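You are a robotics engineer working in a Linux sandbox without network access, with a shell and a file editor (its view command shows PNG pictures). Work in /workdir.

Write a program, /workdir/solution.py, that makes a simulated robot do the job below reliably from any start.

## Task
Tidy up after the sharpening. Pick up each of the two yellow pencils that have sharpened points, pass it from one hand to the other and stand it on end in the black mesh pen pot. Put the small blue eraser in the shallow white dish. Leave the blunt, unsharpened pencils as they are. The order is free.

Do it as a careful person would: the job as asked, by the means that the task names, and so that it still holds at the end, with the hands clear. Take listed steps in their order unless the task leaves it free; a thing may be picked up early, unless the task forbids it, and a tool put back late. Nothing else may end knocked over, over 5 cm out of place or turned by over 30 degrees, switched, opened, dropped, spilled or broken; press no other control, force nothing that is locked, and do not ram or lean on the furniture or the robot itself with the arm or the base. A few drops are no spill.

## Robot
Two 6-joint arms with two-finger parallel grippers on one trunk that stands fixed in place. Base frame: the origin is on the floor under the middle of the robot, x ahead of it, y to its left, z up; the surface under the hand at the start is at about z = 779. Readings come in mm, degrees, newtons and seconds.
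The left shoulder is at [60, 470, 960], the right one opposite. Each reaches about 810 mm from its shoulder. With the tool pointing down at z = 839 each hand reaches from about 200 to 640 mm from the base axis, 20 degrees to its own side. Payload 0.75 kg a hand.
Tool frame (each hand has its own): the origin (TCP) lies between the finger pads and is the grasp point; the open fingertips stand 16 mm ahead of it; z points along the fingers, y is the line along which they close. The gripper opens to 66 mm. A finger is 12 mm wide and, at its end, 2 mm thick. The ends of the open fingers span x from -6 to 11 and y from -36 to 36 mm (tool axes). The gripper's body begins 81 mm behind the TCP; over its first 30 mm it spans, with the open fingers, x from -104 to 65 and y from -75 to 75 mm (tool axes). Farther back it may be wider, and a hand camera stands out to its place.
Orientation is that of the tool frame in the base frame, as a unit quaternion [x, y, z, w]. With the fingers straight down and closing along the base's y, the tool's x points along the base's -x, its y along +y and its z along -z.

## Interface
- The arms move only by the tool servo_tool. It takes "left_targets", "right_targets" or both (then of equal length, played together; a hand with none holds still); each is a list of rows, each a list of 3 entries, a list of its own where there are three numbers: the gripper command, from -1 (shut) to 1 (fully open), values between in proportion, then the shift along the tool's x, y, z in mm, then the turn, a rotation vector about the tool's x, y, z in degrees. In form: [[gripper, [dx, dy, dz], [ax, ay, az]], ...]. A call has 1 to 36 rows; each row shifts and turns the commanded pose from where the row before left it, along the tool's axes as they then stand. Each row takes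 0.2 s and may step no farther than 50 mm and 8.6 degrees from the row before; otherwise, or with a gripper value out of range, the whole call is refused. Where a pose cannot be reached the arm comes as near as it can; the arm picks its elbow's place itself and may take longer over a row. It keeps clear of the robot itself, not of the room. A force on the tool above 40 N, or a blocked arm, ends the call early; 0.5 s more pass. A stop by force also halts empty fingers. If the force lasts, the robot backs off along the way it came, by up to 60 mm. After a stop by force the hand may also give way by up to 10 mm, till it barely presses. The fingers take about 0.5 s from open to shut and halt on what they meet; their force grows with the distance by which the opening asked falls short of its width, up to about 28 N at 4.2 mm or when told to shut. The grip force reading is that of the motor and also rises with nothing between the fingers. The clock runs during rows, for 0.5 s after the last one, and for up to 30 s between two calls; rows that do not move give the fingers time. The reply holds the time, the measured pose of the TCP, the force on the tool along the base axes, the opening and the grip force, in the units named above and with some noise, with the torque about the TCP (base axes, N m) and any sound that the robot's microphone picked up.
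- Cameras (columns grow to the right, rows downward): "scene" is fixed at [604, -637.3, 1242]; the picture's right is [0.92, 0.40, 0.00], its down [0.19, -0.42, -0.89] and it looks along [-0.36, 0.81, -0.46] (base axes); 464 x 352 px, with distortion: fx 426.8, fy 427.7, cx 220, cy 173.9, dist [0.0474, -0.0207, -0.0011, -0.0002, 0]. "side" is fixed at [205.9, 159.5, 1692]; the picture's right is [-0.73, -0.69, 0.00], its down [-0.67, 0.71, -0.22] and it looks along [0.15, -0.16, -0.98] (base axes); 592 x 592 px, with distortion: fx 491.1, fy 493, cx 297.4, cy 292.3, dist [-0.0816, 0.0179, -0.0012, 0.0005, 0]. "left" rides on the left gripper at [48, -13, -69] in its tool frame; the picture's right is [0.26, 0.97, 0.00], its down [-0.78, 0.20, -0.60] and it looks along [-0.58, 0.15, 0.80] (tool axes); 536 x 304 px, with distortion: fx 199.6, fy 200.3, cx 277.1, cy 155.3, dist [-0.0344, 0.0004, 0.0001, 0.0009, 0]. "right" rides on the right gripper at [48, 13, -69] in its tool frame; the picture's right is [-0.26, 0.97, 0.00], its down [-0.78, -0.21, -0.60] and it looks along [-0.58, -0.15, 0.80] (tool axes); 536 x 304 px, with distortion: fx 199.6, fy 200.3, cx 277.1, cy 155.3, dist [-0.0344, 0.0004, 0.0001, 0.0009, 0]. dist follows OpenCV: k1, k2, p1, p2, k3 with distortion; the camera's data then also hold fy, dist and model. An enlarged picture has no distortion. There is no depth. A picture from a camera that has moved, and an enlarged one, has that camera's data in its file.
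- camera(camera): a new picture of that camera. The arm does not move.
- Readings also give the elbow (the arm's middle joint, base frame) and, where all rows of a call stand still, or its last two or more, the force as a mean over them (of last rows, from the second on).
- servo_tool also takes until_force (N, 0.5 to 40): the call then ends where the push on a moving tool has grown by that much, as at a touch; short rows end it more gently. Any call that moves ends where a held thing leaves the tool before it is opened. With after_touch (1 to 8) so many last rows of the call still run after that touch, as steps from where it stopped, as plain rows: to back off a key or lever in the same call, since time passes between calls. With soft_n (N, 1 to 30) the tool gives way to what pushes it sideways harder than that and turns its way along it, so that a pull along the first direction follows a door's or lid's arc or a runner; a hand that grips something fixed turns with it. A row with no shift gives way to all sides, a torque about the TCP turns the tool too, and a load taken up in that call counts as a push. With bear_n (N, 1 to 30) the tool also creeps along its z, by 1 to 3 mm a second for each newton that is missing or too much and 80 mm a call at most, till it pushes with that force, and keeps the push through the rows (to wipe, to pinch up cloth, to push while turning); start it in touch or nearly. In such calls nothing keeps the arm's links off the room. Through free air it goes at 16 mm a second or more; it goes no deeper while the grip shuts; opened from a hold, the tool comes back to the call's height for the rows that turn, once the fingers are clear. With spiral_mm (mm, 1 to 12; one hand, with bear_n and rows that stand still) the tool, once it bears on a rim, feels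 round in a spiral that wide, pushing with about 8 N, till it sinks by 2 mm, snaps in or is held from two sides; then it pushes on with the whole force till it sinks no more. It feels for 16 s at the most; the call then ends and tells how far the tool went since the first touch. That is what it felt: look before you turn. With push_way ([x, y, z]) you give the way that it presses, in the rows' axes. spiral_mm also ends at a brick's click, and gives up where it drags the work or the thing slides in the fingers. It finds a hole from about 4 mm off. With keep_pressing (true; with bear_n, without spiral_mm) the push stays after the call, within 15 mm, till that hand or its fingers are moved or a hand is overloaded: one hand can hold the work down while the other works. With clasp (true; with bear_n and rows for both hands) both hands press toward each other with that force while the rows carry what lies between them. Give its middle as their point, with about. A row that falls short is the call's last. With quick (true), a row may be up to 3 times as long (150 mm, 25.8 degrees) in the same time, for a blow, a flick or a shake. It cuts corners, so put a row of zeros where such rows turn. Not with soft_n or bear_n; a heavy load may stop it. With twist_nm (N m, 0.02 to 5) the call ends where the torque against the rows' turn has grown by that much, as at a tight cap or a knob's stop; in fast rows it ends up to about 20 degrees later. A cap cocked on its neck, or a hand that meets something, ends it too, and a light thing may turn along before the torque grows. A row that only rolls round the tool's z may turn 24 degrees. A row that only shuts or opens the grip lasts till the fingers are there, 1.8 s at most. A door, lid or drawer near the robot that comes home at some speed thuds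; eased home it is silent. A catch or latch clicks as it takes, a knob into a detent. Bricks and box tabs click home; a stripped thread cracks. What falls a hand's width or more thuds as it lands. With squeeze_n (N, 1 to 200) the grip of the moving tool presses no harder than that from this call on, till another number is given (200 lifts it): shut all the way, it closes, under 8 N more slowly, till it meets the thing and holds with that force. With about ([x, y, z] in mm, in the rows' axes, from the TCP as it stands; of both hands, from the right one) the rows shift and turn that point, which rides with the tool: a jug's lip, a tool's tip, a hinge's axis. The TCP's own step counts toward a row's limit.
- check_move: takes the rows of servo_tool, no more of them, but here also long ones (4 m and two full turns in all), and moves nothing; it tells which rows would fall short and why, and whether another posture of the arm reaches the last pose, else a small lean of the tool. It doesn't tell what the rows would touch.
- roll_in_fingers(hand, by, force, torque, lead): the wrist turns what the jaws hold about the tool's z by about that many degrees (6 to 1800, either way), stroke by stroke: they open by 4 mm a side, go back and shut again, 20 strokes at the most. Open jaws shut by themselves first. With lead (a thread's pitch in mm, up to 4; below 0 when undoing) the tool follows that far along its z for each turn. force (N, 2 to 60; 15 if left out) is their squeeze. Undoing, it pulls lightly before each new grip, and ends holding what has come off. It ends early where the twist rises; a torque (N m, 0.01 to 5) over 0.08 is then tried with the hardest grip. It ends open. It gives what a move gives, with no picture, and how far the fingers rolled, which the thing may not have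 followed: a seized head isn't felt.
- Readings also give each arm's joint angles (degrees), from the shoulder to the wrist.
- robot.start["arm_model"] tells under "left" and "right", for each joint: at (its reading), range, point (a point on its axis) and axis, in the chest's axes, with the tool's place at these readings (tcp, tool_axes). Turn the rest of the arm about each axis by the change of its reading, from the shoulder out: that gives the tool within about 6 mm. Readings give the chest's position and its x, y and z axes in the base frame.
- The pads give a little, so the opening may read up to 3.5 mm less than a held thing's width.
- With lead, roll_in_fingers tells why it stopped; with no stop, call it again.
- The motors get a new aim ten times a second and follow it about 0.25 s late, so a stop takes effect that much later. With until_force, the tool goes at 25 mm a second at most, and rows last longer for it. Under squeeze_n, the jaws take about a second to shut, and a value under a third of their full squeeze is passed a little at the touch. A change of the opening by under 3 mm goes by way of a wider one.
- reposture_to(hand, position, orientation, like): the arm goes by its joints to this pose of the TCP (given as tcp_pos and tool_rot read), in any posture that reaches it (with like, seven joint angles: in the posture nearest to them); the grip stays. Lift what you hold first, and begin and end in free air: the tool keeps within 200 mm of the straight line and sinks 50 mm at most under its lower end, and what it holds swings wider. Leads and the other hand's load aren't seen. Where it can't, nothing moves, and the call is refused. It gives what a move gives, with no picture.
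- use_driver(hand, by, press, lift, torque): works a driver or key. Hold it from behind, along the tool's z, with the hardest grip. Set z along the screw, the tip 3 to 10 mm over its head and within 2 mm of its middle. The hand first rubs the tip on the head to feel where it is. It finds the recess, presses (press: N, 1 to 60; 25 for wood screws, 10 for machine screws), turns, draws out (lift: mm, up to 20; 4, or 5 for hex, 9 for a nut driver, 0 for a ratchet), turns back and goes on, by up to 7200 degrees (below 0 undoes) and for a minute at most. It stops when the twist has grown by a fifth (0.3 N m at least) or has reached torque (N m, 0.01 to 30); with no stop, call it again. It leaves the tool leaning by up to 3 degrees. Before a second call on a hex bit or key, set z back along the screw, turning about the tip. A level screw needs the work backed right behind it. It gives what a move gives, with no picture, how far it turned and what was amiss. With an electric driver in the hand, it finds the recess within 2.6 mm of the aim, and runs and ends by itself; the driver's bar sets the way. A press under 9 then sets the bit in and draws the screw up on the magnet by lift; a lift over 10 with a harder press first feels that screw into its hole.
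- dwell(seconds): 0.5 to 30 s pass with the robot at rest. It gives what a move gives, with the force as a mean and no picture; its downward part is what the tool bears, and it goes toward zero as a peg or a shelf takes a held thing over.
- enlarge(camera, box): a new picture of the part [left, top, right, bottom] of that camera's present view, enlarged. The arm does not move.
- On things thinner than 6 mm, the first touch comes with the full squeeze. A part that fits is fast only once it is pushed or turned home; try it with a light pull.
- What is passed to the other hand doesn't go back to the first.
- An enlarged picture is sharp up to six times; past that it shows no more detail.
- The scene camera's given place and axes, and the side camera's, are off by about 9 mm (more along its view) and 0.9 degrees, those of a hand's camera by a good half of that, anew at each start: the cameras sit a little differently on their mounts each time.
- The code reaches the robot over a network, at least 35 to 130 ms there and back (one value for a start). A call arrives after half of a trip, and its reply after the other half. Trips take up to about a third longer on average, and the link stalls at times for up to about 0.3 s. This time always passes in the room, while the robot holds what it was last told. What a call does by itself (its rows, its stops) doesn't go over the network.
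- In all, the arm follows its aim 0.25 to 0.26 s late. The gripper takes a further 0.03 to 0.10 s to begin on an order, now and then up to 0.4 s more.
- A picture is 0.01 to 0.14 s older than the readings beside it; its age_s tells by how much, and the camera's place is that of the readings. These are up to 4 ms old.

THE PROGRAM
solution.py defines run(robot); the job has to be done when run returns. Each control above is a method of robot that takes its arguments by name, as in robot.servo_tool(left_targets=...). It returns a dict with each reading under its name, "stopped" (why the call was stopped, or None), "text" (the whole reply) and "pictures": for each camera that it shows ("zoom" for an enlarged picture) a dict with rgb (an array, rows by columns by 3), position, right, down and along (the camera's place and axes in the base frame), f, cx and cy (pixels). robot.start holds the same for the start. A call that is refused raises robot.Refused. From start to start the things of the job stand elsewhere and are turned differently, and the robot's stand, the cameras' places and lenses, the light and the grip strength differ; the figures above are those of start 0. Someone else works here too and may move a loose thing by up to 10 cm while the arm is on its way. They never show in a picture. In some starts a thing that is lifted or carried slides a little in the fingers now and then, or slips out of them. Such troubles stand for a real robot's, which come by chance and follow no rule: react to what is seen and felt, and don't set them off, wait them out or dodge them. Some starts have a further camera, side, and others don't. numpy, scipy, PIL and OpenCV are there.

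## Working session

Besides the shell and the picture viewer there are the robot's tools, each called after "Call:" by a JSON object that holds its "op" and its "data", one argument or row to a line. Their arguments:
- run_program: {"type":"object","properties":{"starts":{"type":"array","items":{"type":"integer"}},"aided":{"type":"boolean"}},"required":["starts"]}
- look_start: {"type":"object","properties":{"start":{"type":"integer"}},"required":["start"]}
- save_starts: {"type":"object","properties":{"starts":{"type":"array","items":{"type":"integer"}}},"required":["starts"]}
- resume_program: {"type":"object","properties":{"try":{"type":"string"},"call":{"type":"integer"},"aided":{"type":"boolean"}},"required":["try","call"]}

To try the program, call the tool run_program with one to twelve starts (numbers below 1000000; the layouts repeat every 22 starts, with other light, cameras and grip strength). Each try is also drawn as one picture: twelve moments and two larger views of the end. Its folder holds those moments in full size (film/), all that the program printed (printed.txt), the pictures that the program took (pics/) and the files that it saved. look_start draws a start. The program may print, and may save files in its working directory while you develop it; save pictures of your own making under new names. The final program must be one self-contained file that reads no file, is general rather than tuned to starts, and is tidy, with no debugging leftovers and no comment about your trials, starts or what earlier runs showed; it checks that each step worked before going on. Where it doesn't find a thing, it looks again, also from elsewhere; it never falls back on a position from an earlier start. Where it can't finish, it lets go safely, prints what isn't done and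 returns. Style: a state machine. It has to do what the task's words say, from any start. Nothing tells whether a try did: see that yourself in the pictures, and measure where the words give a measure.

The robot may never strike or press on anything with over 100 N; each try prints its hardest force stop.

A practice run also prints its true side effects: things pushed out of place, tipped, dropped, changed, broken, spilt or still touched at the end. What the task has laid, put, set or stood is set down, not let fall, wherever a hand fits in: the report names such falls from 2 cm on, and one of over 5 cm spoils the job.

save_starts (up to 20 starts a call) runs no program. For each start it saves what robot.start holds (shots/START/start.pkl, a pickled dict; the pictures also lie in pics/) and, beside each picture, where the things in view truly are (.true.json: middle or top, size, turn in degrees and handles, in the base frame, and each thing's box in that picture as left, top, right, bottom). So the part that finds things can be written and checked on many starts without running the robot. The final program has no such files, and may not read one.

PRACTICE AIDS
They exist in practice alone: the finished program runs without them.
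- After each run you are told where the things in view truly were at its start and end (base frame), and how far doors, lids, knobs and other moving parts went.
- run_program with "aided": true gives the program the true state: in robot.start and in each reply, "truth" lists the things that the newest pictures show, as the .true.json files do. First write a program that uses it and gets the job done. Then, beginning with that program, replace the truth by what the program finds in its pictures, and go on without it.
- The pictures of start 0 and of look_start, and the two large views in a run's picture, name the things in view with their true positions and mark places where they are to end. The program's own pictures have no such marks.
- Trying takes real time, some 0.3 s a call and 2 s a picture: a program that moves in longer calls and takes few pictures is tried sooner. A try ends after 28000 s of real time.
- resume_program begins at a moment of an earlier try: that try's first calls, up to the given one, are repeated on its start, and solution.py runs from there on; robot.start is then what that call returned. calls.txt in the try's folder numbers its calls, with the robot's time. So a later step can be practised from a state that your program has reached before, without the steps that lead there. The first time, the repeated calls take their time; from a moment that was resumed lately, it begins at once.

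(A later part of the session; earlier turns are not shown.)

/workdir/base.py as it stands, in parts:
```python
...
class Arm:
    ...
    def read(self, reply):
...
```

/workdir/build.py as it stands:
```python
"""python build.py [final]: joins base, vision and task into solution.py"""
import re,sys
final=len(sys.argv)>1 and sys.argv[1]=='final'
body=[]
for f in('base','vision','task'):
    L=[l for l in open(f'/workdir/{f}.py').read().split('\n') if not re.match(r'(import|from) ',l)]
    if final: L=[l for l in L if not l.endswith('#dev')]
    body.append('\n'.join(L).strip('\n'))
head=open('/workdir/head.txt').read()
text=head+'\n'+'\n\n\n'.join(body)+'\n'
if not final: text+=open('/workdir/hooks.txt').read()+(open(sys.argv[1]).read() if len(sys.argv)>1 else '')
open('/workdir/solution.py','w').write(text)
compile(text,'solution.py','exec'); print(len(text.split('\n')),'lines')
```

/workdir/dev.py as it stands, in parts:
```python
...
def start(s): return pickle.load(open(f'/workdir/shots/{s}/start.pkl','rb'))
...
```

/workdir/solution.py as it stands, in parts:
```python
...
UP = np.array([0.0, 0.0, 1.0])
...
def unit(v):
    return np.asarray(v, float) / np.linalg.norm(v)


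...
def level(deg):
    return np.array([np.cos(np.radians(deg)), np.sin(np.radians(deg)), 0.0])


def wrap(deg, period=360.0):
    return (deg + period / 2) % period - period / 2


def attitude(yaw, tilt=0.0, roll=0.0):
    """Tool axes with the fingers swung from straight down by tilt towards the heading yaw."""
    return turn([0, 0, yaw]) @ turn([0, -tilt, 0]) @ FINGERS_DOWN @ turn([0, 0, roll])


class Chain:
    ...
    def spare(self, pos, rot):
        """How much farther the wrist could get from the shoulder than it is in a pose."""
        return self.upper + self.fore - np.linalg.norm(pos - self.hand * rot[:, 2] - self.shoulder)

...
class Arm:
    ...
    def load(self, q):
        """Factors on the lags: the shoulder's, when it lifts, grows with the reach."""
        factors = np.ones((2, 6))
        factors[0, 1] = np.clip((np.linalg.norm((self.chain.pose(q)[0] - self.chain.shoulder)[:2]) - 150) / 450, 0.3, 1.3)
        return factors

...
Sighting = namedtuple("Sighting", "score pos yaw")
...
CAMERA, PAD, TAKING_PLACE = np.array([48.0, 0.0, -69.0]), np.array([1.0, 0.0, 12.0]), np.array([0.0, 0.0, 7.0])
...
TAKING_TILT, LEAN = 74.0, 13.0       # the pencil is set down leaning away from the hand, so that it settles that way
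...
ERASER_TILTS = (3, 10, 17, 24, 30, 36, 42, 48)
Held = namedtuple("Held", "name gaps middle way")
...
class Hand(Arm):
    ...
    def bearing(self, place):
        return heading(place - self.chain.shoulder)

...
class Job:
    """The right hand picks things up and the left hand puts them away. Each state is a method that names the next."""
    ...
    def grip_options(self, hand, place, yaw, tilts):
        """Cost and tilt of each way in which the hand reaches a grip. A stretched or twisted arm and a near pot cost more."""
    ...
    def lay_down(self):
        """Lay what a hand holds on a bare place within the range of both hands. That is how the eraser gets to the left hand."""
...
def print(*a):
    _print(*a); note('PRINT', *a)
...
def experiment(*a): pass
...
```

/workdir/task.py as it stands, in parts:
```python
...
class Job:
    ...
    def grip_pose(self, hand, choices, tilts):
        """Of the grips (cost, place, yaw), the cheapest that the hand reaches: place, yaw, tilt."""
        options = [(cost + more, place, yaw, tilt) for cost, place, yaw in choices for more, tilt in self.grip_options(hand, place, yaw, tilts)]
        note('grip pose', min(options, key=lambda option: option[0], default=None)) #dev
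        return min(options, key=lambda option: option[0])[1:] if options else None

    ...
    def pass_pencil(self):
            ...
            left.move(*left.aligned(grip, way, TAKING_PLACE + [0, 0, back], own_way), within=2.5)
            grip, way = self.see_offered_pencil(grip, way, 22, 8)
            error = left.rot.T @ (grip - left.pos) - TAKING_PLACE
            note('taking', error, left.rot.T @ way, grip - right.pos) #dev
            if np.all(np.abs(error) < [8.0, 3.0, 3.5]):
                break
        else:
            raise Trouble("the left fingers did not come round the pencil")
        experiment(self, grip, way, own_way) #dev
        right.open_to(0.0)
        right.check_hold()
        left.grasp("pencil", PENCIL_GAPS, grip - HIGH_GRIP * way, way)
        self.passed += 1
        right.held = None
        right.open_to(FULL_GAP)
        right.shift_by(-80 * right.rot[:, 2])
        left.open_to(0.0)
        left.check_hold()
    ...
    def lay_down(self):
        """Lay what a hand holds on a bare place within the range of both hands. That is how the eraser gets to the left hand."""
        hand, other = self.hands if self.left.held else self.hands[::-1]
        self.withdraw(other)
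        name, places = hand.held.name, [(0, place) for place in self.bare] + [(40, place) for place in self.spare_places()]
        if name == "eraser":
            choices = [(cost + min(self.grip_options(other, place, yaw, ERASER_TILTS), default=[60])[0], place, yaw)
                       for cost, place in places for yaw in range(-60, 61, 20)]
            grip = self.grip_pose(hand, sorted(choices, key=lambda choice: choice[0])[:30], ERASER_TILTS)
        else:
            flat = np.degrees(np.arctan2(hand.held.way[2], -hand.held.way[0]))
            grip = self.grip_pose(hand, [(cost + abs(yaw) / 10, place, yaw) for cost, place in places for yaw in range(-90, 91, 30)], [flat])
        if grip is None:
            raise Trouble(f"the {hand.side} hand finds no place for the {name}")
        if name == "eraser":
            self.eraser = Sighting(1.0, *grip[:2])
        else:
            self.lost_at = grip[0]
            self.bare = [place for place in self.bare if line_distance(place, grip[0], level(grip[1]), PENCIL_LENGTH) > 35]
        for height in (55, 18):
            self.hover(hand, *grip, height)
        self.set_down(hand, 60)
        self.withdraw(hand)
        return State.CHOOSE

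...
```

View /workdir/start0/pics/000_side.png

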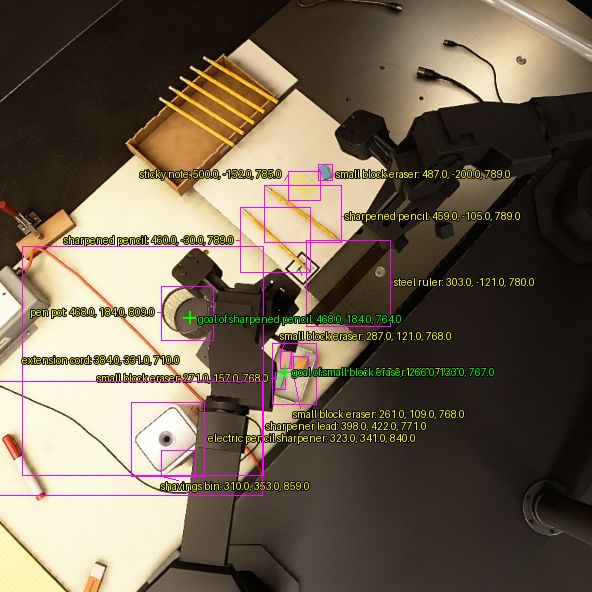

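```bash
cd /workdir; cat > t21.py <<'E'
import pickle,json,glob,time,numpy as np
import solution as S; from solution import *
S.note=lambda *a:None
class R: pass
class Stop(Exception): pass
for s in (0,1,2,3,5,9):
    r=R(); r.start=pickle.load(open(f'shots/{s}/start.pkl','rb'))
    th=[t for f in glob.glob(f'shots/{s}/pics/*.true.json') for t in json.load(open(f))['things']]
    g=lambda n:[t for t in th if t['name']==n and 'centre' in t]
    pens={tuple(p['centre']):p for p in g('sharpened pencil')}.values()
    for who,name in (('right','eraser'),('left','eraser'),('right','pencil'),('left','pencil')):
        J=Job(r); J.pot=np.r_[g('pen pot')[0]['centre'][:2],764.]; J.dish=Sighting(1,np.array(g('eraser dish')[0]['centre']),0)
        b=level(J.left.bearing(J.pot)); J.standing=[(-36*b,unit(b*0.6+UP*0.8))]
        J.bare=[np.array(p['centre'])+a*level(wrap(p['yaw'],180)) for p in pens for a in (-63,-45,-20,5)]
        h=getattr(J,who); o=J.left if h is J.right else J.right
        way=attitude(0,TAKING_TILT).T@UP if who=='left' else attitude(0,12).T@level(0)
        h.held=Held(name,(1,10),np.zeros(3),way)
        J.withdraw=lambda h:None
        def hover(hand,place,yaw,tilt,height):
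            rot=attitude(yaw,tilt); oo=min(J.grip_options(o,place,yaw,ERASER_TILTS),default=(0,0))
            ro=attitude(yaw,oo[1])
            print(s,who,name,place.round(),yaw,round(tilt),'spare',round(hand.chain.spare(place-rot@PAD+25*UP,rot)),'other',oo[1],round(o.chain.spare(place-ro@PAD+25*UP,ro)),'t %.1f'%(time.time()-t0)); raise Stop
        J.hover=hover; t0=time.time()
        try: J.lay_down()
        except Stop: pass
        except Trouble as e: print(s,who,name,e)
E
python t21.py
```

```text
0 right eraser [397. -30. 789.] -60 3 spare 44 other 10 35 t 0.3
0 left eraser [397. -30. 789.] 0 24 spare 44 other 3 54 t 0.3
0 right pencil [ 464. -104.  789.] 0 12 spare 89 other 0 -100 t 0.0
0 left pencil [397. -30. 789.] 90 -16 spare 48 other 3 56 t 0.0
1 right eraser [447. -30. 789.] -20 17 spare 36 other 24 42 t 0.2
1 left eraser [ 446. -112.  789.] -40 42 spare 41 other 3 76 t 0.2
1 right pencil [ 514. -104.  789.] 0 12 spare 52 other 0 -130 t 0.0
1 left pencil [330.  60. 789.] 0 -16 spare 77 other 24 42 t 0.0
2 right eraser [447. -30. 789.] -20 17 spare 36 other 24 42 t 0.3
2 left eraser [ 446. -112.  789.] -40 42 spare 41 other 3 76 t 0.4
2 right pencil [ 514. -104.  789.] 0 12 spare 53 other 0 -130 t 0.0
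2 left pencil [330.  60. 789.] -30 -16 spare 58 other 0 8 t 0.0
3 right eraser [397. -80. 789.] -60 3 spare 83 other 24 44 t 0.2
3 left eraser the left hand finds no place for the eraser
3 right pencil [ 464. -154.  789.] 0 12 spare 123 other 0 -141 t 0.0
3 left pencil [330. -60. 789.] 60 -16 spare 38 other 3 121 t 0.0
5 right eraser [397. -30. 789.] -60 3 spare 44 other 10 35 t 0.2
5 left eraser [397. -30. 789.] 0 24 spare 44 other 3 54 t 0.3
5 right pencil [ 464. -104.  789.] 0 12 spare 88 other 0 -100 t 0.0
5 left pencil [397. -30. 789.] 90 -16 spare 48 other 3 55 t 0.0
9 right eraser [397. -30. 789.] -60 3 spare 44 other 10 35 t 0.3
9 left eraser [397. -30. 789.] 0 24 spare 44 other 3 54 t 0.3
9 right pencil [ 464. -104.  789.] 0 12 spare 89 other 0 -100 t 0.0
9 left pencil [397. -30. 789.] 90 -16 spare 48 other 3 56 t 0.0
```

```bash
cd /workdir; python - <<'E'
t=open('task.py').read()
t=t.replace("min(self.grip_options(other, place, yaw, ERASER_TILTS), default=[60])[0]","min(self.grip_options(self.left, place, yaw, ERASER_TILTS), default=[60])[0]")
t=t.replace("self.grip_pose(hand, sorted(choices, key=lambda choice: choice[0])[:30], ERASER_TILTS)","self.grip_pose(hand, choices, ERASER_TILTS)")
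t=t.replace("        experiment(self, grip, way, own_way) #dev\n","")
open('task.py','w').write(t)
E
python build.py; python t21.py | grep eraser
```

```text
1482 lines
0 right eraser [397. -30. 789.] -60 3 spare 44 other 10 35 t 0.6
0 left eraser [397. -30. 789.] -60 10 spare 35 other 3 44 t 0.4
1 right eraser [447. -30. 789.] -20 17 spare 36 other 24 42 t 0.5
1 left eraser [447. -30. 789.] -60 24 spare 56 other 0 16 t 0.3
2 right eraser [447. -30. 789.] -20 17 spare 36 other 24 42 t 0.4
2 left eraser [447. -30. 789.] -60 24 spare 56 other 0 17 t 0.3
3 right eraser [397. -80. 789.] -60 3 spare 83 other 24 44 t 0.3
3 left eraser [397. -80. 789.] -60 24 spare 44 other 3 83 t 0.2
5 right eraser [397. -30. 789.] -60 3 spare 44 other 10 35 t 0.4
5 left eraser [397. -30. 789.] -60 10 spare 35 other 3 44 t 0.4
9 right eraser [397. -30. 789.] -60 3 spare 44 other 10 35 t 0.5
9 left eraser [397. -30. 789.] -60 10 spare 35 other 3 44 t 0.4
```

Call:
{"op": "run_program", "data": {
  "starts": [22,23,32,33,34,36,38,40,41,42,43,31]
}}

```text
start 22: the program ran to its end; ended at 363 s after 246 calls; force stops 0; side effects: none; picture: runs/015_start22/film.png
truly, at the start (base frame, mm): sharpened pencil middle [460.0, -30.0, 789.0], turned 180.0 degrees; pen pot top [468.0, 184.0, 764.0], turned 6.0 degrees; sharpened pencil middle [459.0, -105.0, 789.0], turned -174.0 degrees; small block eraser middle [487.0, -200.0, 789.0], turned -22.0 degrees; eraser dish middle [266.0, 133.0, 770.0], turned 114.0 degrees; small block eraser middle [261.0, 109.0, 768.0], turned 108.0 degrees; small block eraser middle [287.0, 121.0, 768.0], turned 126.0 degrees; small block eraser middle [271.0, 157.0, 768.0], turned 117.0 degrees; steel ruler middle [303.0, -121.0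, 780.0], turned -90.0 degrees; electric pencil sharpener middle [323.0, 341.0, 840.0], turned -96.0 degrees; pen pot middle [468.0, 184.0, 809.0], turned 6.0 degrees; shavings bin middle [310.0, 353.0, 859.0], turned -96.0 degrees; small barrel plug middle [314.0, 287.0, 781.0], turned -6.0 degrees; sticky note middle [500.0, -152.0, 785.0], turned -84.0 degrees; square work board middle [511.0, -151.0, 782.0], turned -89.0 degrees; extension cord middle [384.0, 331.0, 710.0]
truly, at the end (base frame, mm): sharpened pencil middle [486.0, 176.0, 842.0], turned 146.0 degrees; pen pot top [468.0, 184.0, 764.0], turned 7.0 degrees; sharpened pencil middle [479.0, 167.0, 842.0], turned 143.0 degrees; small block eraser middle [244.0, 141.0, 768.0], turned -66.0 degrees; eraser dish middle [265.0, 130.0, 770.0], turned 115.0 degrees; shavings bin middle [310.0, 353.0, 859.0], turned -96.0 degrees; electric pencil sharpener middle [323.0, 341.0, 840.0], turned -96.0 degrees; small barrel plug middle [314.0, 287.0, 781.0], turned -6.0 degrees; small block eraser middle [270.0, 155.0, 768.0], turned 118.0 degrees; steel ruler middle [303.0, -121.0, 780.0], turned -90.0 degrees; small block eraser middle [287.0, 119.0, 768.0], turned 127.0 degrees; small block eraser middle [260.0, 106.0, 768.0], turned 109.0 degrees; pen pot middle [468.0, 184.0, 809.0], turned 7.0 degrees; sharpener lead middle [398.0, 422.0, 771.0]; sticky note middle [501.0, -151.0, 785.0], turned -84.0 degrees; square work board middle [512.0, -150.0, 782.0], turned -89.0 degrees
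PICK_ERASER: the eraser is not where it was

start 23: the program ran to its end; ended at 446 s after 294 calls; force stops 0; side effects: none; picture: runs/015_start23/film.png
truly, at the start (base frame, mm): sharpened pencil middle [510.0, -30.0, 789.0], turned 180.0 degrees; pen pot top [641.0, 85.0, 764.0], turned -130.0 degrees; sharpened pencil middle [509.0, -105.0, 789.0], turned -174.0 degrees; small block eraser middle [495.0, -246.0, 789.0], turned 109.0 degrees; eraser dish middle [371.0, 191.0, 770.0], turned -10.0 degrees; steel ruler middle [353.0, -121.0, 780.0], turned -90.0 degrees; sticky note middle [550.0, -152.0, 785.0], turned -84.0 degrees; square work board middle [562.0, -151.0, 782.0], turned -89.0 degrees; small block eraser middle [349.0, 180.0, 768.0], turned 2.0 degrees; small block eraser middle [354.0, 209.0, 768.0], turned -16.0 degrees; small block eraser middle [388.0, 173.0, 768.0], turned -7.0 degrees; shavings bin middle [360.0, 353.0, 859.0], turned -96.0 degrees; electric pencil sharpener middle [373.0, 341.0, 840.0], turned -96.0 degrees; small barrel plug middle [364.0, 287.0, 781.0], turned -6.0 degrees; pen pot middle [641.0, 85.0, 809.0], turned -130.0 degrees
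truly, at the end (base frame, mm): sharpened pencil middle [657.0, 73.0, 842.0], turned 160.0 degrees; pen pot top [641.0, 85.0, 764.0], turned -130.0 degrees; sharpened pencil middle [661.0, 82.0, 841.0], turned 162.0 degrees; small block eraser middle [399.0, 196.0, 768.0], turned -13.0 degrees; eraser dish middle [373.0, 189.0, 770.0], turned -10.0 degrees; shavings bin middle [360.0, 353.0, 859.0], turned -96.0 degrees; electric pencil sharpener middle [373.0, 341.0, 840.0], turned -96.0 degrees; small barrel plug middle [364.0, 287.0, 781.0], turned -6.0 degrees; small block eraser middle [356.0, 207.0, 768.0], turned -16.0 degrees; small block eraser middle [351.0, 179.0, 768.0], turned 2.0 degrees; steel ruler middle [353.0, -121.0, 780.0], turned -90.0 degrees; small block eraser middle [390.0, 172.0, 768.0], turned -7.0 degrees; sharpener lead middle [448.0, 422.0, 771.0]; extension cord middle [434.0, 331.0, 710.0]; sticky note middle [551.0, -151.0, 785.0], turned -84.0 degrees; square work board middle [563.0, -150.0, 782.0], turned -89.0 degrees
truly, parts that move: clamp lever turns from -3 (shut) to 75 (open) degrees: -0.5 at the start, -0.5 to -0.5 on the way, -0.5 at the end
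PICK_PENCIL: the right hand did not get the pencil
STAND_PENCIL: the pot has shifted

start 32: the program ran to its end; ended at 411 s after 269 calls; force stops 0; side effects: none; picture: runs/015_start32/film.png
truly, at the start (base frame, mm): sharpened pencil middle [510.0, -30.0, 789.0], turned 180.0 degrees; pen pot top [503.0, 120.0, 764.0], turned 108.0 degrees; sharpened pencil middle [509.0, -105.0, 789.0], turned -174.0 degrees; small block eraser middle [456.0, -231.0, 789.0], turned 65.0 degrees; eraser dish middle [311.0, 111.0, 770.0], turned -114.0 degrees; steel ruler middle [353.0, -121.0, 780.0], turned -90.0 degrees; small block eraser middle [290.0, 99.0, 768.0], turned -111.0 degrees; small block eraser middle [306.0, 135.0, 768.0], turned -102.0 degrees; small block eraser middle [332.0, 123.0, 768.0], turned -120.0 degrees; sticky note middle [550.0, -152.0, 785.0], turned -84.0 degrees; square work board middle [561.0, -151.0, 782.0], turned -89.0 degrees; pen pot middle [503.0, 120.0, 809.0], turned 108.0 degrees; electric pencil sharpener middle [373.0, 341.0, 840.0], turned -96.0 degrees; shavings bin middle [360.0, 353.0, 859.0], turned -96.0 degrees; small barrel plug middle [364.0, 287.0, 781.0], turned -6.0 degrees
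truly, at the end (base frame, mm): sharpened pencil middle [514.0, 104.0, 841.0], turned 130.0 degrees; pen pot top [503.0, 120.0, 764.0], turned 109.0 degrees; sharpened pencil middle [520.0, 109.0, 842.0], turned 130.0 degrees; small block eraser middle [314.0, 79.0, 768.0], turned -114.0 degrees; eraser dish middle [311.0, 106.0, 770.0], turned -114.0 degrees; electric pencil sharpener middle [373.0, 341.0, 840.0], turned -96.0 degrees; small barrel plug middle [364.0, 287.0, 781.0], turned -6.0 degrees; steel ruler middle [353.0, -121.0, 780.0], turned -90.0 degrees; small block eraser middle [305.0, 130.0, 768.0], turned -102.0 degrees; small block eraser middle [332.0, 119.0, 768.0], turned -120.0 degrees; small block eraser middle [289.0, 94.0, 768.0], turned -111.0 degrees; pen pot middle [503.0, 120.0, 809.0], turned 109.0 degrees; sharpener lead middle [448.0, 422.0, 771.0]; sticky note middle [551.0, -151.0, 785.0], turned -84.0 degrees; extension cord middle [434.0, 331.0, 710.0]; square work board middle [562.0, -150.0, 782.0], turned -89.0 degrees
PICK_ERASER: the eraser is not where it was

start 33: the program ran to its end; ended at 376 s after 247 calls; force stops 0; side effects: none; picture: runs/015_start33/film.png
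truly, at the start (base frame, mm): sharpened pencil middle [460.0, -30.0, 789.0], turned 180.0 degrees; pen pot top [495.0, 108.0, 764.0], turned -148.0 degrees; sharpened pencil middle [459.0, -105.0, 789.0], turned -174.0 degrees; small block eraser middle [430.0, -292.0, 789.0], turned 38.0 degrees; eraser dish middle [329.0, 115.0, 770.0], turned -83.0 degrees; small block eraser middle [341.0, 136.0, 768.0], turned -89.0 degrees; small block eraser middle [317.0, 93.0, 768.0], turned -80.0 degrees; small block eraser middle [312.0, 133.0, 768.0], turned -71.0 degrees; pen pot middle [495.0, 108.0, 809.0], turned -148.0 degrees; steel ruler middle [303.0, -121.0, 780.0], turned -90.0 degrees; electric pencil sharpener middle [323.0, 341.0, 840.0], turned -96.0 degrees; small barrel plug middle [314.0, 287.0, 781.0], turned -6.0 degrees; sticky note middle [500.0, -152.0, 785.0], turned -84.0 degrees; square work board middle [511.0, -151.0, 782.0], turned -89.0 degrees; extension cord middle [384.0, 331.0, 710.0]; sharpener lead middle [398.0, 422.0, 771.0]
truly, at the end (base frame, mm): sharpened pencil middle [505.0, 91.0, 842.0], turned 137.0 degrees; pen pot top [495.0, 108.0, 764.0], turned -148.0 degrees; sharpened pencil middle [512.0, 98.0, 842.0], turned 134.0 degrees; small block eraser middle [346.0, 93.0, 768.0], turned -83.0 degrees; eraser dish middle [330.0, 114.0, 770.0], turned -83.0 degrees; electric pencil sharpener middle [323.0, 341.0, 840.0], turned -96.0 degrees; small barrel plug middle [314.0, 287.0, 781.0], turned -6.0 degrees; steel ruler middle [303.0, -121.0, 780.0], turned -90.0 degrees; small block eraser middle [313.0, 132.0, 768.0], turned -71.0 degrees; small block eraser middle [342.0, 136.0, 768.0], turned -89.0 degrees; small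 block eraser middle [318.0, 93.0, 768.0], turned -80.0 degrees; sharpener lead middle [398.0, 422.0, 771.0]; pen pot middle [495.0, 108.0, 809.0], turned -148.0 degrees; extension cord middle [384.0, 331.0, 710.0]; sticky note middle [501.0, -151.0, 785.0], turned -84.0 degrees; square work board middle [512.0, -150.0, 782.0], turned -89.0 degrees

start 34: the program ran to its end; ended at 396 s after 255 calls; force stops 0; side effects: none; picture: runs/015_start34/film.png
truly, at the start (base frame, mm): sharpened pencil middle [460.0, -30.0, 789.0], turned -180.0 degrees; pen pot top [485.0, 111.0, 764.0], turned -152.0 degrees; sharpened pencil middle [459.0, -105.0, 789.0], turned -174.0 degrees; small block eraser middle [525.0, -200.0, 789.0], turned -177.0 degrees; eraser dish middle [321.0, 152.0, 770.0], turned 142.0 degrees; small block eraser middle [328.0, 128.0, 768.0], turned 136.0 degrees; small block eraser middle [346.0, 151.0, 768.0], turned 154.0 degrees; small block eraser middle [314.0, 176.0, 768.0], turned 145.0 degrees; pen pot middle [485.0, 111.0, 809.0], turned -152.0 degrees; electric pencil sharpener middle [323.0, 341.0, 840.0], turned -96.0 degrees; small barrel plug middle [314.0, 287.0, 781.0], turned -6.0 degrees; steel ruler middle [303.0, -121.0, 780.0], turned -90.0 degrees; sticky note middle [500.0, -152.0, 785.0], turned -84.0 degrees; square work board middle [512.0, -151.0, 782.0], turned -89.0 degrees; extension cord middle [384.0, 331.0, 710.0]; sharpener lead middle [398.0, 422.0, 771.0]
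truly, at the end (base frame, mm): sharpened pencil middle [500.0, 99.0, 841.0], turned 146.0 degrees; pen pot top [485.0, 111.0, 764.0], turned -152.0 degrees; sharpened pencil middle [506.0, 107.0, 843.0], turned 142.0 degrees; small block eraser middle [302.0, 150.0, 768.0], turned 142.0 degrees; eraser dish middle [322.0, 150.0, 770.0], turned 142.0 degrees; electric pencil sharpener middle [323.0, 341.0, 840.0], turned -96.0 degrees; small barrel plug middle [314.0, 287.0, 781.0], turned -6.0 degrees; small block eraser middle [315.0, 174.0, 768.0], turned 145.0 degrees; steel ruler middle [303.0, -121.0, 780.0], turned -90.0 degrees; small block eraser middle [347.0, 150.0, 768.0], turned 154.0 degrees; small block eraser middle [329.0, 127.0, 768.0], turned 136.0 degrees; pen pot middle [485.0, 111.0, 809.0], turned -152.0 degrees; sharpener lead middle [398.0, 422.0, 771.0]; sticky note middle [501.0, -152.0, 785.0], turned -84.0 degrees; square work board middle [512.0, -151.0, 782.0], turned -89.0 degrees; extension cord middle [384.0, 331.0, 710.0]
truly, parts that move: clamp lever turns from -3 (shut) to 75 (open) degrees: -0.5 at the start, -0.5 to -0.5 on the way, -0.5 at the end
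STAND_PENCIL: the pot has shifted

start 36: the program ran to its end; ended at 379 s after 238 calls; force stops 0; side effects: none; picture: runs/015_start36/film.png
truly, at the start (base frame, mm): sharpened pencil middle [460.0, -80.0, 789.0], turned -180.0 degrees; pen pot top [592.0, 72.0, 764.0], turned 56.0 degrees; sharpened pencil middle [459.0, -155.0, 789.0], turned -174.0 degrees; small block eraser middle [549.0, -211.0, 789.0], turned -32.0 degrees; eraser dish middle [341.0, 63.0, 770.0], turned -102.0 degrees; sharpener rotor middle [323.0, 291.0, 874.0], turned to -0.0 degrees (shut 0.0, open 360.0); electric pencil sharpener middle [323.0, 291.0, 840.0], turned -96.0 degrees; shavings bin middle [310.0, 303.0, 859.0], turned -96.0 degrees; small block eraser middle [331.0, 86.0, 768.0], turned -90.0 degrees; steel ruler middle [303.0, -171.0, 780.0], turned -90.0 degrees; small block eraser middle [359.0, 80.0, 768.0], turned -108.0 degrees; small block eraser middle [323.0, 46.0, 768.0], turned -99.0 degrees; small barrel plug middle [314.0, 237.0, 781.0], turned -6.0 degrees; sticky note middle [500.0, -202.0, 785.0], turned -84.0 degrees; square work board middle [512.0, -201.0, 782.0], turned -89.0 degrees; pen pot middle [592.0, 72.0, 809.0], turned 56.0 degrees
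truly, at the end (base frame, mm): sharpened pencil middle [608.0, 61.0, 841.0], turned 146.0 degrees; pen pot top [592.0, 72.0, 764.0], turned 56.0 degrees; sharpened pencil middle [614.0, 72.0, 843.0], turned 153.0 degrees; small block eraser middle [348.0, 42.0, 768.0], turned -103.0 degrees; eraser dish middle [341.0, 62.0, 770.0], turned -102.0 degrees; sharpener rotor middle [323.0, 291.0, 874.0], turned to -0.0 degrees (shut 0.0, open 360.0); shavings bin middle [310.0, 303.0, 859.0], turned -96.0 degrees; electric pencil sharpener middle [323.0, 291.0, 840.0], turned -96.0 degrees; small barrel plug middle [314.0, 237.0, 781.0], turned -6.0 degrees; steel ruler middle [303.0, -171.0, 780.0], turned -90.0 degrees; small block eraser middle [331.0, 84.0, 768.0], turned -90.0 degrees; sharpener lead middle [398.0, 372.0, 771.0]; small block eraser middle [359.0, 78.0, 768.0], turned -108.0 degrees; small block eraser middle [322.0, 45.0, 768.0], turned -99.0 degrees; sticky note middle [501.0, -202.0, 785.0], turned -84.0 degrees; extension cord middle [384.0, 281.0, 710.0]
truly, parts that move: sharpener rotor turns from 0 (shut) to 360 (open) degrees: -0 at the start, -0 to -0 on the way, -0 at the end; clamp lever turns from -3 (shut) to 75 (open) degrees: -0.5 at the start, -0.5 to -0.5 on the way, -0.5 at the end

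start 38: the program ran to its end; ended at 365 s after 244 calls; force stops 0; side effects: none; picture: runs/015_start38/film.png
truly, at the start (base frame, mm): sharpened pencil middle [460.0, -30.0, 789.0], turned 180.0 degrees; pen pot top [533.0, 70.0, 764.0], turned 1.0 degrees; sharpened pencil middle [459.0, -105.0, 789.0], turned -174.0 degrees; small block eraser middle [403.0, -290.0, 789.0], turned 52.0 degrees; eraser dish middle [379.0, 123.0, 770.0], turned -15.0 degrees; small block eraser middle [356.0, 114.0, 768.0], turned -3.0 degrees; small block eraser middle [364.0, 142.0, 768.0], turned -21.0 degrees; small block eraser middle [395.0, 104.0, 768.0], turned -12.0 degrees; electric pencil sharpener middle [323.0, 341.0, 840.0], turned -96.0 degrees; small barrel plug middle [314.0, 287.0, 781.0], turned -6.0 degrees; pen pot middle [533.0, 70.0, 809.0], turned 1.0 degrees; steel ruler middle [303.0, -121.0, 780.0], turned -90.0 degrees; sticky note middle [500.0, -152.0, 785.0], turned -84.0 degrees; square work board middle [511.0, -151.0, 782.0], turned -89.0 degrees; extension cord middle [384.0, 331.0, 710.0]; sharpener lead middle [398.0, 422.0, 771.0]
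truly, at the end (base frame, mm): sharpened pencil middle [541.0, 52.0, 842.0], turned 125.0 degrees; pen pot top [533.0, 70.0, 764.0], turned 1.0 degrees; sharpened pencil middle [549.0, 59.0, 842.0], turned 129.0 degrees; small block eraser middle [404.0, 131.0, 768.0], turned -15.0 degrees; eraser dish middle [381.0, 124.0, 770.0], turned -15.0 degrees; shavings bin middle [310.0, 353.0, 859.0], turned -96.0 degrees; electric pencil sharpener middle [323.0, 341.0, 840.0], turned -96.0 degrees; small barrel plug middle [314.0, 287.0, 781.0], turned -6.0 degrees; steel ruler middle [303.0, -121.0, 780.0], turned -90.0 degrees; small block eraser middle [365.0, 142.0, 768.0], turned -21.0 degrees; small block eraser middle [358.0, 115.0, 768.0], turned -3.0 degrees; small block eraser middle [396.0, 102.0, 768.0], turned -11.0 degrees; sharpener lead middle [398.0, 422.0, 771.0]; extension cord middle [384.0, 331.0, 710.0]; sticky note middle [500.0, -151.0, 785.0], turned -84.0 degrees; square work board middle [512.0, -150.0, 782.0], turned -89.0 degrees

start 40: the program ran to its end; ended at 477 s after 331 calls; force stops 4, the hardest at 40 N; side effects: none; picture: runs/015_start40/film.png
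truly, at the start (base frame, mm): sharpened pencil middle [460.0, -30.0, 789.0], turned 180.0 degrees; pen pot top [511.0, 65.0, 764.0], turned -83.0 degrees; sharpened pencil middle [459.0, -105.0, 789.0], turned -174.0 degrees; small block eraser middle [424.0, -160.0, 789.0], turned -165.0 degrees; eraser dish middle [365.0, 122.0, 770.0], turned 0.0 degrees; small block eraser middle [345.0, 108.0, 768.0], turned 12.0 degrees; small block eraser middle [345.0, 137.0, 768.0], turned -6.0 degrees; small block eraser middle [385.0, 107.0, 768.0], turned 3.0 degrees; steel ruler middle [303.0, -121.0, 780.0], turned -90.0 degrees; pen pot middle [511.0, 65.0, 809.0], turned -83.0 degrees; sticky note middle [500.0, -152.0, 785.0], turned -84.0 degrees; square work board middle [511.0, -151.0, 782.0], turned -89.0 degrees; electric pencil sharpener middle [323.0, 341.0, 840.0], turned -96.0 degrees; small barrel plug middle [314.0, 287.0, 781.0], turned -6.0 degrees; extension cord middle [384.0, 331.0, 710.0]; thick cable connector middle [484.0, -524.0, 788.0], turned 27.0 degrees
truly, at the end (base frame, mm): sharpened pencil middle [530.0, 58.0, 841.0], turned 162.0 degrees; pen pot top [511.0, 65.0, 764.0], turned -83.0 degrees; sharpened pencil middle [534.0, 72.0, 844.0], turned 162.0 degrees; small block eraser middle [387.0, 128.0, 768.0], turned 178.0 degrees; eraser dish middle [367.0, 119.0, 770.0], turned -1.0 degrees; electric pencil sharpener middle [323.0, 341.0, 840.0], turned -96.0 degrees; small barrel plug middle [314.0, 287.0, 781.0], turned -6.0 degrees; steel ruler middle [303.0, -121.0, 780.0], turned -90.0 degrees; small block eraser middle [347.0, 134.0, 768.0], turned -7.0 degrees; small block eraser middle [347.0, 105.0, 768.0], turned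 11.0 degrees; small block eraser middle [387.0, 104.0, 768.0], turned 3.0 degrees; sharpener lead middle [398.0, 422.0, 771.0]; sticky note middle [499.0, -153.0, 785.0], turned -84.0 degrees; extension cord middle [384.0, 331.0, 710.0]; square work board middle [510.0, -152.0, 782.0], turned -89.0 degrees; pen pot middle [511.0, 65.0, 809.0], turned -83.0 degrees
PASS_PENCIL: the right arm was stopped: stopped in row 8 (right hand): the force on the tool passed its limit at 40 N (the readings are from after the stop); the commanded pose is now the measured one
PASS_PENCIL: the right arm was stopped: stopped in row 4 (right hand): the force on the tool passed its limit at 40 N (the readings are from after the stop); the commanded pose is now the measured one
PASS_PENCIL: the right arm was stopped: stopped in row 5 (right hand): the force on the tool passed its limit at 40 N (the readings are from after the stop); the commanded pose is now the measured one
PASS_PENCIL: the right arm was stopped: stopped in row 4 (right hand): the force on the tool passed its limit at 40 N (the readings are from after the stop); the commanded pose is now the measured one
PICK_ERASER: the left hand did not get the eraser

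start 41: the program ran to its end; ended at 407 s after 261 calls; force stops 0; side effects: none; picture: runs/015_start41/film.png
truly, at the start (base frame, mm): sharpened pencil middle [460.0, -30.0, 789.0], turned 180.0 degrees; pen pot top [504.0, 111.0, 764.0], turned 34.0 degrees; sharpened pencil middle [459.0, -105.0, 789.0], turned -174.0 degrees; small block eraser middle [466.0, -273.0, 789.0], turned 94.0 degrees; eraser dish middle [266.0, 145.0, 770.0], turned 151.0 degrees; small block eraser middle [276.0, 123.0, 768.0], turned 145.0 degrees; small block eraser middle [291.0, 148.0, 768.0], turned 163.0 degrees; small block eraser middle [256.0, 167.0, 768.0], turned 154.0 degrees; steel ruler middle [303.0, -121.0, 780.0], turned -90.0 degrees; electric pencil sharpener middle [323.0, 341.0, 840.0], turned -96.0 degrees; shavings bin middle [310.0, 353.0, 859.0], turned -96.0 degrees; small barrel plug middle [314.0, 287.0, 781.0], turned -6.0 degrees; sticky note middle [500.0, -152.0, 785.0], turned -84.0 degrees; pen pot middle [504.0, 111.0, 809.0], turned 34.0 degrees; square work board middle [512.0, -151.0, 782.0], turned -89.0 degrees; extension cord middle [384.0, 331.0, 710.0]
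truly, at the end (base frame, mm): sharpened pencil middle [513.0, 92.0, 842.0], turned 140.0 degrees; pen pot top [504.0, 111.0, 764.0], turned 34.0 degrees; sharpened pencil middle [523.0, 103.0, 841.0], turned 149.0 degrees; small block eraser middle [247.0, 139.0, 768.0], turned -30.0 degrees; eraser dish middle [268.0, 142.0, 770.0], turned 151.0 degrees; electric pencil sharpener middle [323.0, 341.0, 840.0], turned -96.0 degrees; small barrel plug middle [314.0, 287.0, 781.0], turned -6.0 degrees; small block eraser middle [257.0, 164.0, 768.0], turned 154.0 degrees; small block eraser middle [292.0, 145.0, 768.0], turned 163.0 degrees; steel ruler middle [303.0, -121.0, 780.0], turned -90.0 degrees; small block eraser middle [278.0, 120.0, 768.0], turned 145.0 degrees; sharpener lead middle [398.0, 422.0, 771.0]; sticky note middle [501.0, -152.0, 785.0], turned -84.0 degrees; pen pot middle [504.0, 111.0, 809.0], turned 34.0 degrees; extension cord middle [384.0, 331.0, 710.0]; square work board middle [512.0, -151.0, 782.0], turned -89.0 degrees
CHECK_POT: the pot is not in sight
CHECK_POT: the pot is not in sight
CHECK_POT: the pot is not in sight

start 42: the program ran to its end; ended at 356 s after 243 calls; force stops 0; side effects: none; picture: runs/015_start42/film.png
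truly, at the start (base frame, mm): sharpened pencil middle [460.0, -30.0, 789.0], turned 180.0 degrees; pen pot top [465.0, 166.0, 764.0], turned -49.0 degrees; sharpened pencil middle [459.0, -105.0, 789.0], turned -174.0 degrees; small block eraser middle [401.0, -162.0, 789.0], turned -170.0 degrees; eraser dish middle [291.0, 161.0, 770.0], turned 99.0 degrees; small block eraser middle [309.0, 144.0, 768.0], turned 111.0 degrees; small block eraser middle [280.0, 139.0, 768.0], turned 93.0 degrees; small block eraser middle [302.0, 183.0, 768.0], turned 102.0 degrees; pen pot middle [465.0, 166.0, 809.0], turned -49.0 degrees; electric pencil sharpener middle [323.0, 341.0, 840.0], turned -96.0 degrees; small barrel plug middle [314.0, 287.0, 781.0], turned -6.0 degrees; steel ruler middle [303.0, -121.0, 780.0], turned -90.0 degrees; sticky note middle [500.0, -152.0, 785.0], turned -84.0 degrees; square work board middle [511.0, -151.0, 782.0], turned -89.0 degrees; extension cord middle [384.0, 331.0, 710.0]; sharpener lead middle [398.0, 422.0, 771.0]
truly, at the end (base frame, mm): sharpened pencil middle [485.0, 160.0, 841.0], turned 157.0 degrees; pen pot top [465.0, 165.0, 764.0], turned -49.0 degrees; sharpened pencil middle [481.0, 153.0, 842.0], turned 156.0 degrees; small block eraser middle [273.0, 178.0, 768.0], turned 98.0 degrees; eraser dish middle [290.0, 159.0, 770.0], turned 101.0 degrees; electric pencil sharpener middle [323.0, 341.0, 840.0], turned -96.0 degrees; small barrel plug middle [314.0, 287.0, 781.0], turned -6.0 degrees; small block eraser middle [302.0, 181.0, 768.0], turned 103.0 degrees; steel ruler middle [303.0, -121.0, 780.0], turned -90.0 degrees; small block eraser middle [280.0, 137.0, 768.0], turned 94.0 degrees; small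 block eraser middle [309.0, 142.0, 768.0], turned 112.0 degrees; pen pot middle [465.0, 165.0, 809.0], turned -49.0 degrees; sharpener lead middle [398.0, 422.0, 771.0]; sticky note middle [500.0, -152.0, 785.0], turned -84.0 degrees; extension cord middle [384.0, 331.0, 710.0]; square work board middle [512.0, -151.0, 782.0], turned -89.0 degrees
PICK_ERASER: the left hand cannot get there

start 43: the program ran to its end; ended at 367 s after 228 calls; force stops 0; side effects: none; picture: runs/015_start43/film.png
truly, at the start (base frame, mm): sharpened pencil middle [510.0, -30.0, 789.0], turned 180.0 degrees; pen pot top [553.0, 174.0, 764.0], turned 113.0 degrees; sharpened pencil middle [509.0, -105.0, 789.0], turned -174.0 degrees; small block eraser middle [500.0, -248.0, 789.0], turned 136.0 degrees; eraser dish middle [363.0, 157.0, 770.0], turned -56.0 degrees; steel ruler middle [353.0, -121.0, 780.0], turned -90.0 degrees; sticky note middle [550.0, -152.0, 785.0], turned -84.0 degrees; small block eraser middle [362.0, 132.0, 768.0], turned -53.0 degrees; square work board middle [562.0, -151.0, 782.0], turned -89.0 degrees; small block eraser middle [340.0, 165.0, 768.0], turned -44.0 degrees; small block eraser middle [364.0, 182.0, 768.0], turned -62.0 degrees; electric pencil sharpener middle [373.0, 341.0, 840.0], turned -96.0 degrees; shavings bin middle [360.0, 353.0, 859.0], turned -96.0 degrees; small barrel plug middle [364.0, 287.0, 781.0], turned -6.0 degrees; pen pot middle [553.0, 174.0, 809.0], turned 113.0 degrees; thick cable connector middle [534.0, -524.0, 788.0], turned 27.0 degrees
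truly, at the end (base frame, mm): sharpened pencil middle [568.0, 160.0, 841.0], turned 146.0 degrees; pen pot top [553.0, 174.0, 764.0], turned 113.0 degrees; sharpened pencil middle [574.0, 169.0, 843.0], turned 142.0 degrees; small block eraser middle [388.0, 144.0, 768.0], turned 123.0 degrees; eraser dish middle [364.0, 156.0, 770.0], turned -56.0 degrees; shavings bin middle [360.0, 353.0, 859.0], turned -96.0 degrees; electric pencil sharpener middle [373.0, 341.0, 840.0], turned -96.0 degrees; small barrel plug middle [364.0, 287.0, 781.0], turned -6.0 degrees; small block eraser middle [341.0, 164.0, 768.0], turned -44.0 degrees; small block eraser middle [365.0, 180.0, 768.0], turned -62.0 degrees; steel ruler middle [353.0, -121.0, 780.0], turned -90.0 degrees; small block eraser middle [364.0, 131.0, 768.0], turned -53.0 degrees; sharpener lead middle [448.0, 422.0, 771.0]; pen pot middle [553.0, 174.0, 809.0], turned 113.0 degrees; extension cord middle [434.0, 331.0, 710.0]; sticky note middle [551.0, -153.0, 785.0], turned -84.0 degrees

start 31: the program ran to its end; ended at 356 s after 220 calls; force stops 0; side effects: none; picture: runs/015_start31/film.png
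truly, at the start (base frame, mm): sharpened pencil middle [460.0, -30.0, 789.0], turned 180.0 degrees; pen pot top [443.0, 161.0, 764.0], turned -84.0 degrees; sharpened pencil middle [459.0, -105.0, 789.0], turned -174.0 degrees; small block eraser middle [498.0, -247.0, 789.0], turned 35.0 degrees; eraser dish middle [256.0, 145.0, 770.0], turned -158.0 degrees; steel ruler middle [303.0, -121.0, 780.0], turned -90.0 degrees; sticky note middle [500.0, -152.0, 785.0], turned -84.0 degrees; square work board middle [511.0, -151.0, 782.0], turned -89.0 degrees; small block eraser middle [280.0, 139.0, 768.0], turned -164.0 degrees; small block eraser middle [269.0, 166.0, 768.0], turned -146.0 degrees; small block eraser middle [232.0, 151.0, 768.0], turned -155.0 degrees; electric pencil sharpener middle [323.0, 341.0, 840.0], turned -96.0 degrees; shavings bin middle [310.0, 353.0, 859.0], turned -96.0 degrees; pen pot middle [443.0, 161.0, 809.0], turned -84.0 degrees; small barrel plug middle [314.0, 287.0, 781.0], turned -6.0 degrees; unsharpened pencil middle [747.0, -155.0, 820.0], turned -171.0 degrees
truly, at the end (base frame, mm): sharpened pencil middle [462.0, 157.0, 841.0], turned 158.0 degrees; pen pot top [443.0, 161.0, 764.0], turned -84.0 degrees; sharpened pencil middle [457.0, 146.0, 842.0], turned 153.0 degrees; small block eraser middle [248.0, 124.0, 768.0], turned 26.0 degrees; eraser dish middle [257.0, 142.0, 770.0], turned -157.0 degrees; electric pencil sharpener middle [323.0, 341.0, 840.0], turned -96.0 degrees; small barrel plug middle [314.0, 287.0, 781.0], turned -6.0 degrees; small block eraser middle [270.0, 164.0, 768.0], turned -145.0 degrees; small block eraser middle [233.0, 149.0, 768.0], turned -154.0 degrees; small block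 eraser middle [281.0, 137.0, 768.0], turned -163.0 degrees; steel ruler middle [303.0, -121.0, 780.0], turned -90.0 degrees; pen pot middle [443.0, 161.0, 809.0], turned -84.0 degrees; sharpener lead middle [398.0, 422.0, 771.0]; extension cord middle [384.0, 331.0, 710.0]; sticky note middle [501.0, -152.0, 785.0], turned -84.0 degrees; square work board middle [512.0, -151.0, 782.0], turned -89.0 degrees
```

```bash
cd /workdir; cut -c1-230 runs/015_start40/notes.txt | sed -n 9,75p; cat td.py
```

```text
[c12 v5 24s] calib left [5.2  2.76 3.9 ] 26.62
[c14 v6 27s] calib left [5.2  2.76 3.9 ] 26.62
[c16 v7 30s] calib left [5.2  2.76 3.9 ] 26.62
[c18 v9 32s] dish scores 1.03 0.83
[c18 v9 32s] inspect dish left [359.44 112.84 775.25] Sighting(score=0.8300781846046448, pos=([359.1, 113.1, 774.3]), yaw=(1.875)) True
[c20 v11 32s] leads [(0.83, [513.0, 55.0]), (0.55, [483.0, 85.0]), (0.34, [327.0, 271.0]), (0.32, [291.0, 175.0])]
[c22 v12 36s] inspect pot left [513.  55. 764.] Sighting(score=np.float32(0.99166733), pos=([506.,  54., 764.]), yaw=0.0) True
[c23 v12 39s] == CHOOSE
[c23 v12 39s] == PICK_PENCIL
[c25 v14 39s] leads [(0.55, [464.0, -36.0]), (0.55, [446.0, -26.0]), (0.52, [446.0, -102.0]), (0.51, [464.0, -110.0])]
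[c27 v14 46s] calib right [5.85 1.63 6.  ] 96.6
[c27 v15 46s] pencil 0.55 [476.99 -31.56 788.9 ] 156.01 [0.24 0.08]
[c27 v15 46s] pencil 0.52 [ 476.18 -108.16  788.9 ] 156.58 [0.19 0.06]
[c27 v15 46s] inspect sharpened pencil right [464.  -36.  788.9] Sighting(score=0.4297574758529663, pos=([476.99, -31.56, 788.9 ]), yaw=-0.2742470946364268) True
[c27 v15 46s] grip pose (1.6667537572072624, ([431.99, -31.34, 788.9 ]), -0.2742470946364268, 8)
[c30 v16 50s] refind [-8.52 -0.24] 3.05
[c33 v17 53s] refind [-1.51 11.98] 0.32
[c42 v17 64s] touch [-1.3 -2.4 -3.  -3.7 -1.2  0.   0. ] 14.0
[c44 v18 65s] refind [-1.6  13.82] 1.55
[c44 v18 65s] straddle [422.29 -27.39 790.66] [0.34 1.4  0.08]
[c45 v18 66s] grasp right 6.9 [-42.82   1.51  18.65] [-0.99  0.    0.15]
[c46 v18 68s] == PASS_PENCIL
[c48 v18 73s] EVENT stopped in row 8 (right hand): the force on the tool passed its limit at 40 N (the readings are from after the stop); the commanded pose is now the measured one None
[c48 v18 73s] PRINT PASS_PENCIL: the right arm was stopped: stopped in row 8 (right hand): the force on the tool passed its limit at 40 N (the readings are from after the stop); the commanded pose is now the measured one
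[c48 v18 73s] == RECOVER
[c49 v18 74s] == CHOOSE
[c49 v18 74s] == PASS_PENCIL
[c50 v18 75s] EVENT stopped in row 4 (right hand): the force on the tool passed its limit at 40 N (the readings are from after the stop); the commanded pose is now the measured one None
[c50 v18 75s] PRINT PASS_PENCIL: the right arm was stopped: stopped in row 4 (right hand): the force on the tool passed its limit at 40 N (the readings are from after the stop); the commanded pose is now the measured one
[c50 v18 75s] == RECOVER
[c51 v18 76s] == CHOOSE
[c51 v18 76s] == PASS_PENCIL
[c52 v18 77s] EVENT stopped in row 5 (right hand): the force on the tool passed its limit at 40 N (the readings are from after the stop); the commanded pose is now the measured one None
[c52 v18 77s] PRINT PASS_PENCIL: the right arm was stopped: stopped in row 5 (right hand): the force on the tool passed its limit at 40 N (the readings are from after the stop); the commanded pose is now the measured one
[c52 v18 77s] == RECOVER
[c53 v18 78s] == CHOOSE
[c53 v18 78s] == PASS_PENCIL
[c54 v18 80s] EVENT stopped in row 4 (right hand): the force on the tool passed its limit at 40 N (the readings are from after the stop); the commanded pose is now the measured one None
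[c54 v18 80s] PRINT PASS_PENCIL: the right arm was stopped: stopped in row 4 (right hand): the force on the tool passed its limit at 40 N (the readings are from after the stop); the commanded pose is now the measured one
[c54 v18 80s] == RECOVER
[c55 v18 81s] == CHOOSE
[c55 v18 81s] == LAY_DOWN
[c55 v18 81s] grip pose (1.6946863632149332, ([421.94, -26.  , 790.66]), 0, (8.718164971240475))
[c66 v18 95s] touch [-2.2 -3.7 -3.1 -2.8 -0.7  0. ] 11.9
[c71 v18 105s] == CHOOSE
[c71 v18 105s] == PICK_PENCIL
[c73 v19 108s] pencil 0.52 [ 473.08 -107.4   788.9 ] 153.93 [0.19 0.08]
[c73 v19 108s] pencil 0.43 [427.69 -32.02 788.9 ] 62.96 [0.28 0.  ]
[c73 v19 108s] inspect sharpened pencil right [ 476.18 -108.16  788.9 ] Sighting(score=0.4130783975124359, pos=([ 473.08, -107.4 ,  788.9 ]), yaw=6.412073985736036) True
[c73 v19 108s] grip pose (1.258930831883375, ([ 428.36, -112.43,  788.9 ]), 6.412073985736036, 8)
[c76 v20 112s] refind [-6.51  1.37] 3.95
[c78 v21 114s] refind [-0.57 10.72] 1.75
[c86 v21 124s] touch [-3.2 -3.7 -3.1 -2.4 -0.1 -0.1] 15.6
[c88 v22 125s] refind [-1.61 10.78] 1.56
[c88 v22 125s] straddle [ 420.38 -105.36  790.67] [ 1.65 -0.28  0.56]
[c89 v22 126s] grasp right 6.7 [-42.03   0.08  18.01] [-0.99  0.01  0.14]
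[c90 v22 128s] == PASS_PENCIL
[c98 v26 142s] taking [-4.07 -3.28 35.92] [-0.96 -0.02 -0.28] [ 23.74 -13.82 100.58]
[c102 v28 146s] taking [ 0.35 -2.03 -2.91] [-0.96  0.03 -0.28] [ 21.56 -12.13  97.95]
[c104 v28 148s] grasp left 4.5 [60.92 -3.49 21.83] [-0.96  0.03 -0.28]
[c107 v28 152s] == STAND_PENCIL
[c107 v28 152s] free line ((28.0), ([-8.78,  8.18,  0.  ]), ([ 0.16, -0.15,  0.97]))
[c113 v29 166s] pot 0.85 [37. 25.  0.] 0.55 [ 4.56 12.58 14.08]
[c115 v30 171s] pot 0.77 [ 7. -5.  0.] 0.6 [  6.99   7.75 -13.84]
[c115 v30 171s] ends [[ -9.96  -3.66 152.59] [  2.77 -28.31 267.06] [ -9.65  -4.26 155.42] [  3.86 -30.42 276.84]]
[c115 v30 171s] foot [-3.09 -8.15  9.49] [ 0.11 -0.21  0.97] [ 0.16 -0.15  0.97] 148.89
[c120 v31 178s] floor again 0.75 [-0.3 -0.6  0. ]
import sys,pickle,glob,numpy as np
from scipy.spatial.transform import Rotation as Ro
from base import *
np.set_printoptions(precision=1,suppress=True,linewidth=200)
def replay(run):
    D=pickle.load(open(f'/workdir/runs/{run}/dev.pkl','rb')); s=int(run.split('start')[1])
    st=D.get('start') or pickle.load(open(f'/workdir/shots/{s}/start.pkl','rb'))
    C={h:[np.array(st[h+'_tcp_pos'],float),Ro.from_quat(st[h+'_tool_rot']).as_matrix()] for h in('left','right')}
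    ch={h:Chain(st,h) for h in C}; out=[]
    for i,(n,kw,r) in enumerate(D['log']):
        if n!='servo_tool': continue
        h='left' if 'left_targets' in kw else 'right'
        for g,d,a in kw[h+'_targets']:
            C[h][0]=C[h][0]+C[h][1]@d; C[h][1]=C[h][1]@turn(a)
        p=np.array(r[h+'_tcp_pos']); R=Ro.from_quat(r[h+'_tool_rot']).as_matrix()
        if r['stopped']: C[h]=[p,R]
        qc=ch[h].solve(*C[h],0.0); q=ch[h].solve(p,R,0.0)
        out.append(dict(i=i+1,h=h,n=len(kw[h+'_targets']),cmd=C[h][0].copy(),p=p,q=q,qc=qc,F=np.array(r.get(h+'_mean force',r[h+'_wrist_force'])),gap=r[h+'_finger_gap'],r=r,R=R))
    return out
if __name__=='__main__':
    O=replay(sys.argv[1])
    for a,b in eval(sys.argv[2]):
        for o in O:
            if a<=o['i']<=b: print(o['i'],o['h'][0],o['n'],'p',o['p'],'p-cmd',o['p']-o['cmd'],'F',o['F'],'q',np.array2string(o['q'][[1,2,4]],precision=2) if o['q'] is not None else None,'lag',np.array2string((o['qc']-o['q'])[[1,2,4]],precision=2) if o['qc'] is not None and o['q'] is not None else None,o['gap'])
        print()
```

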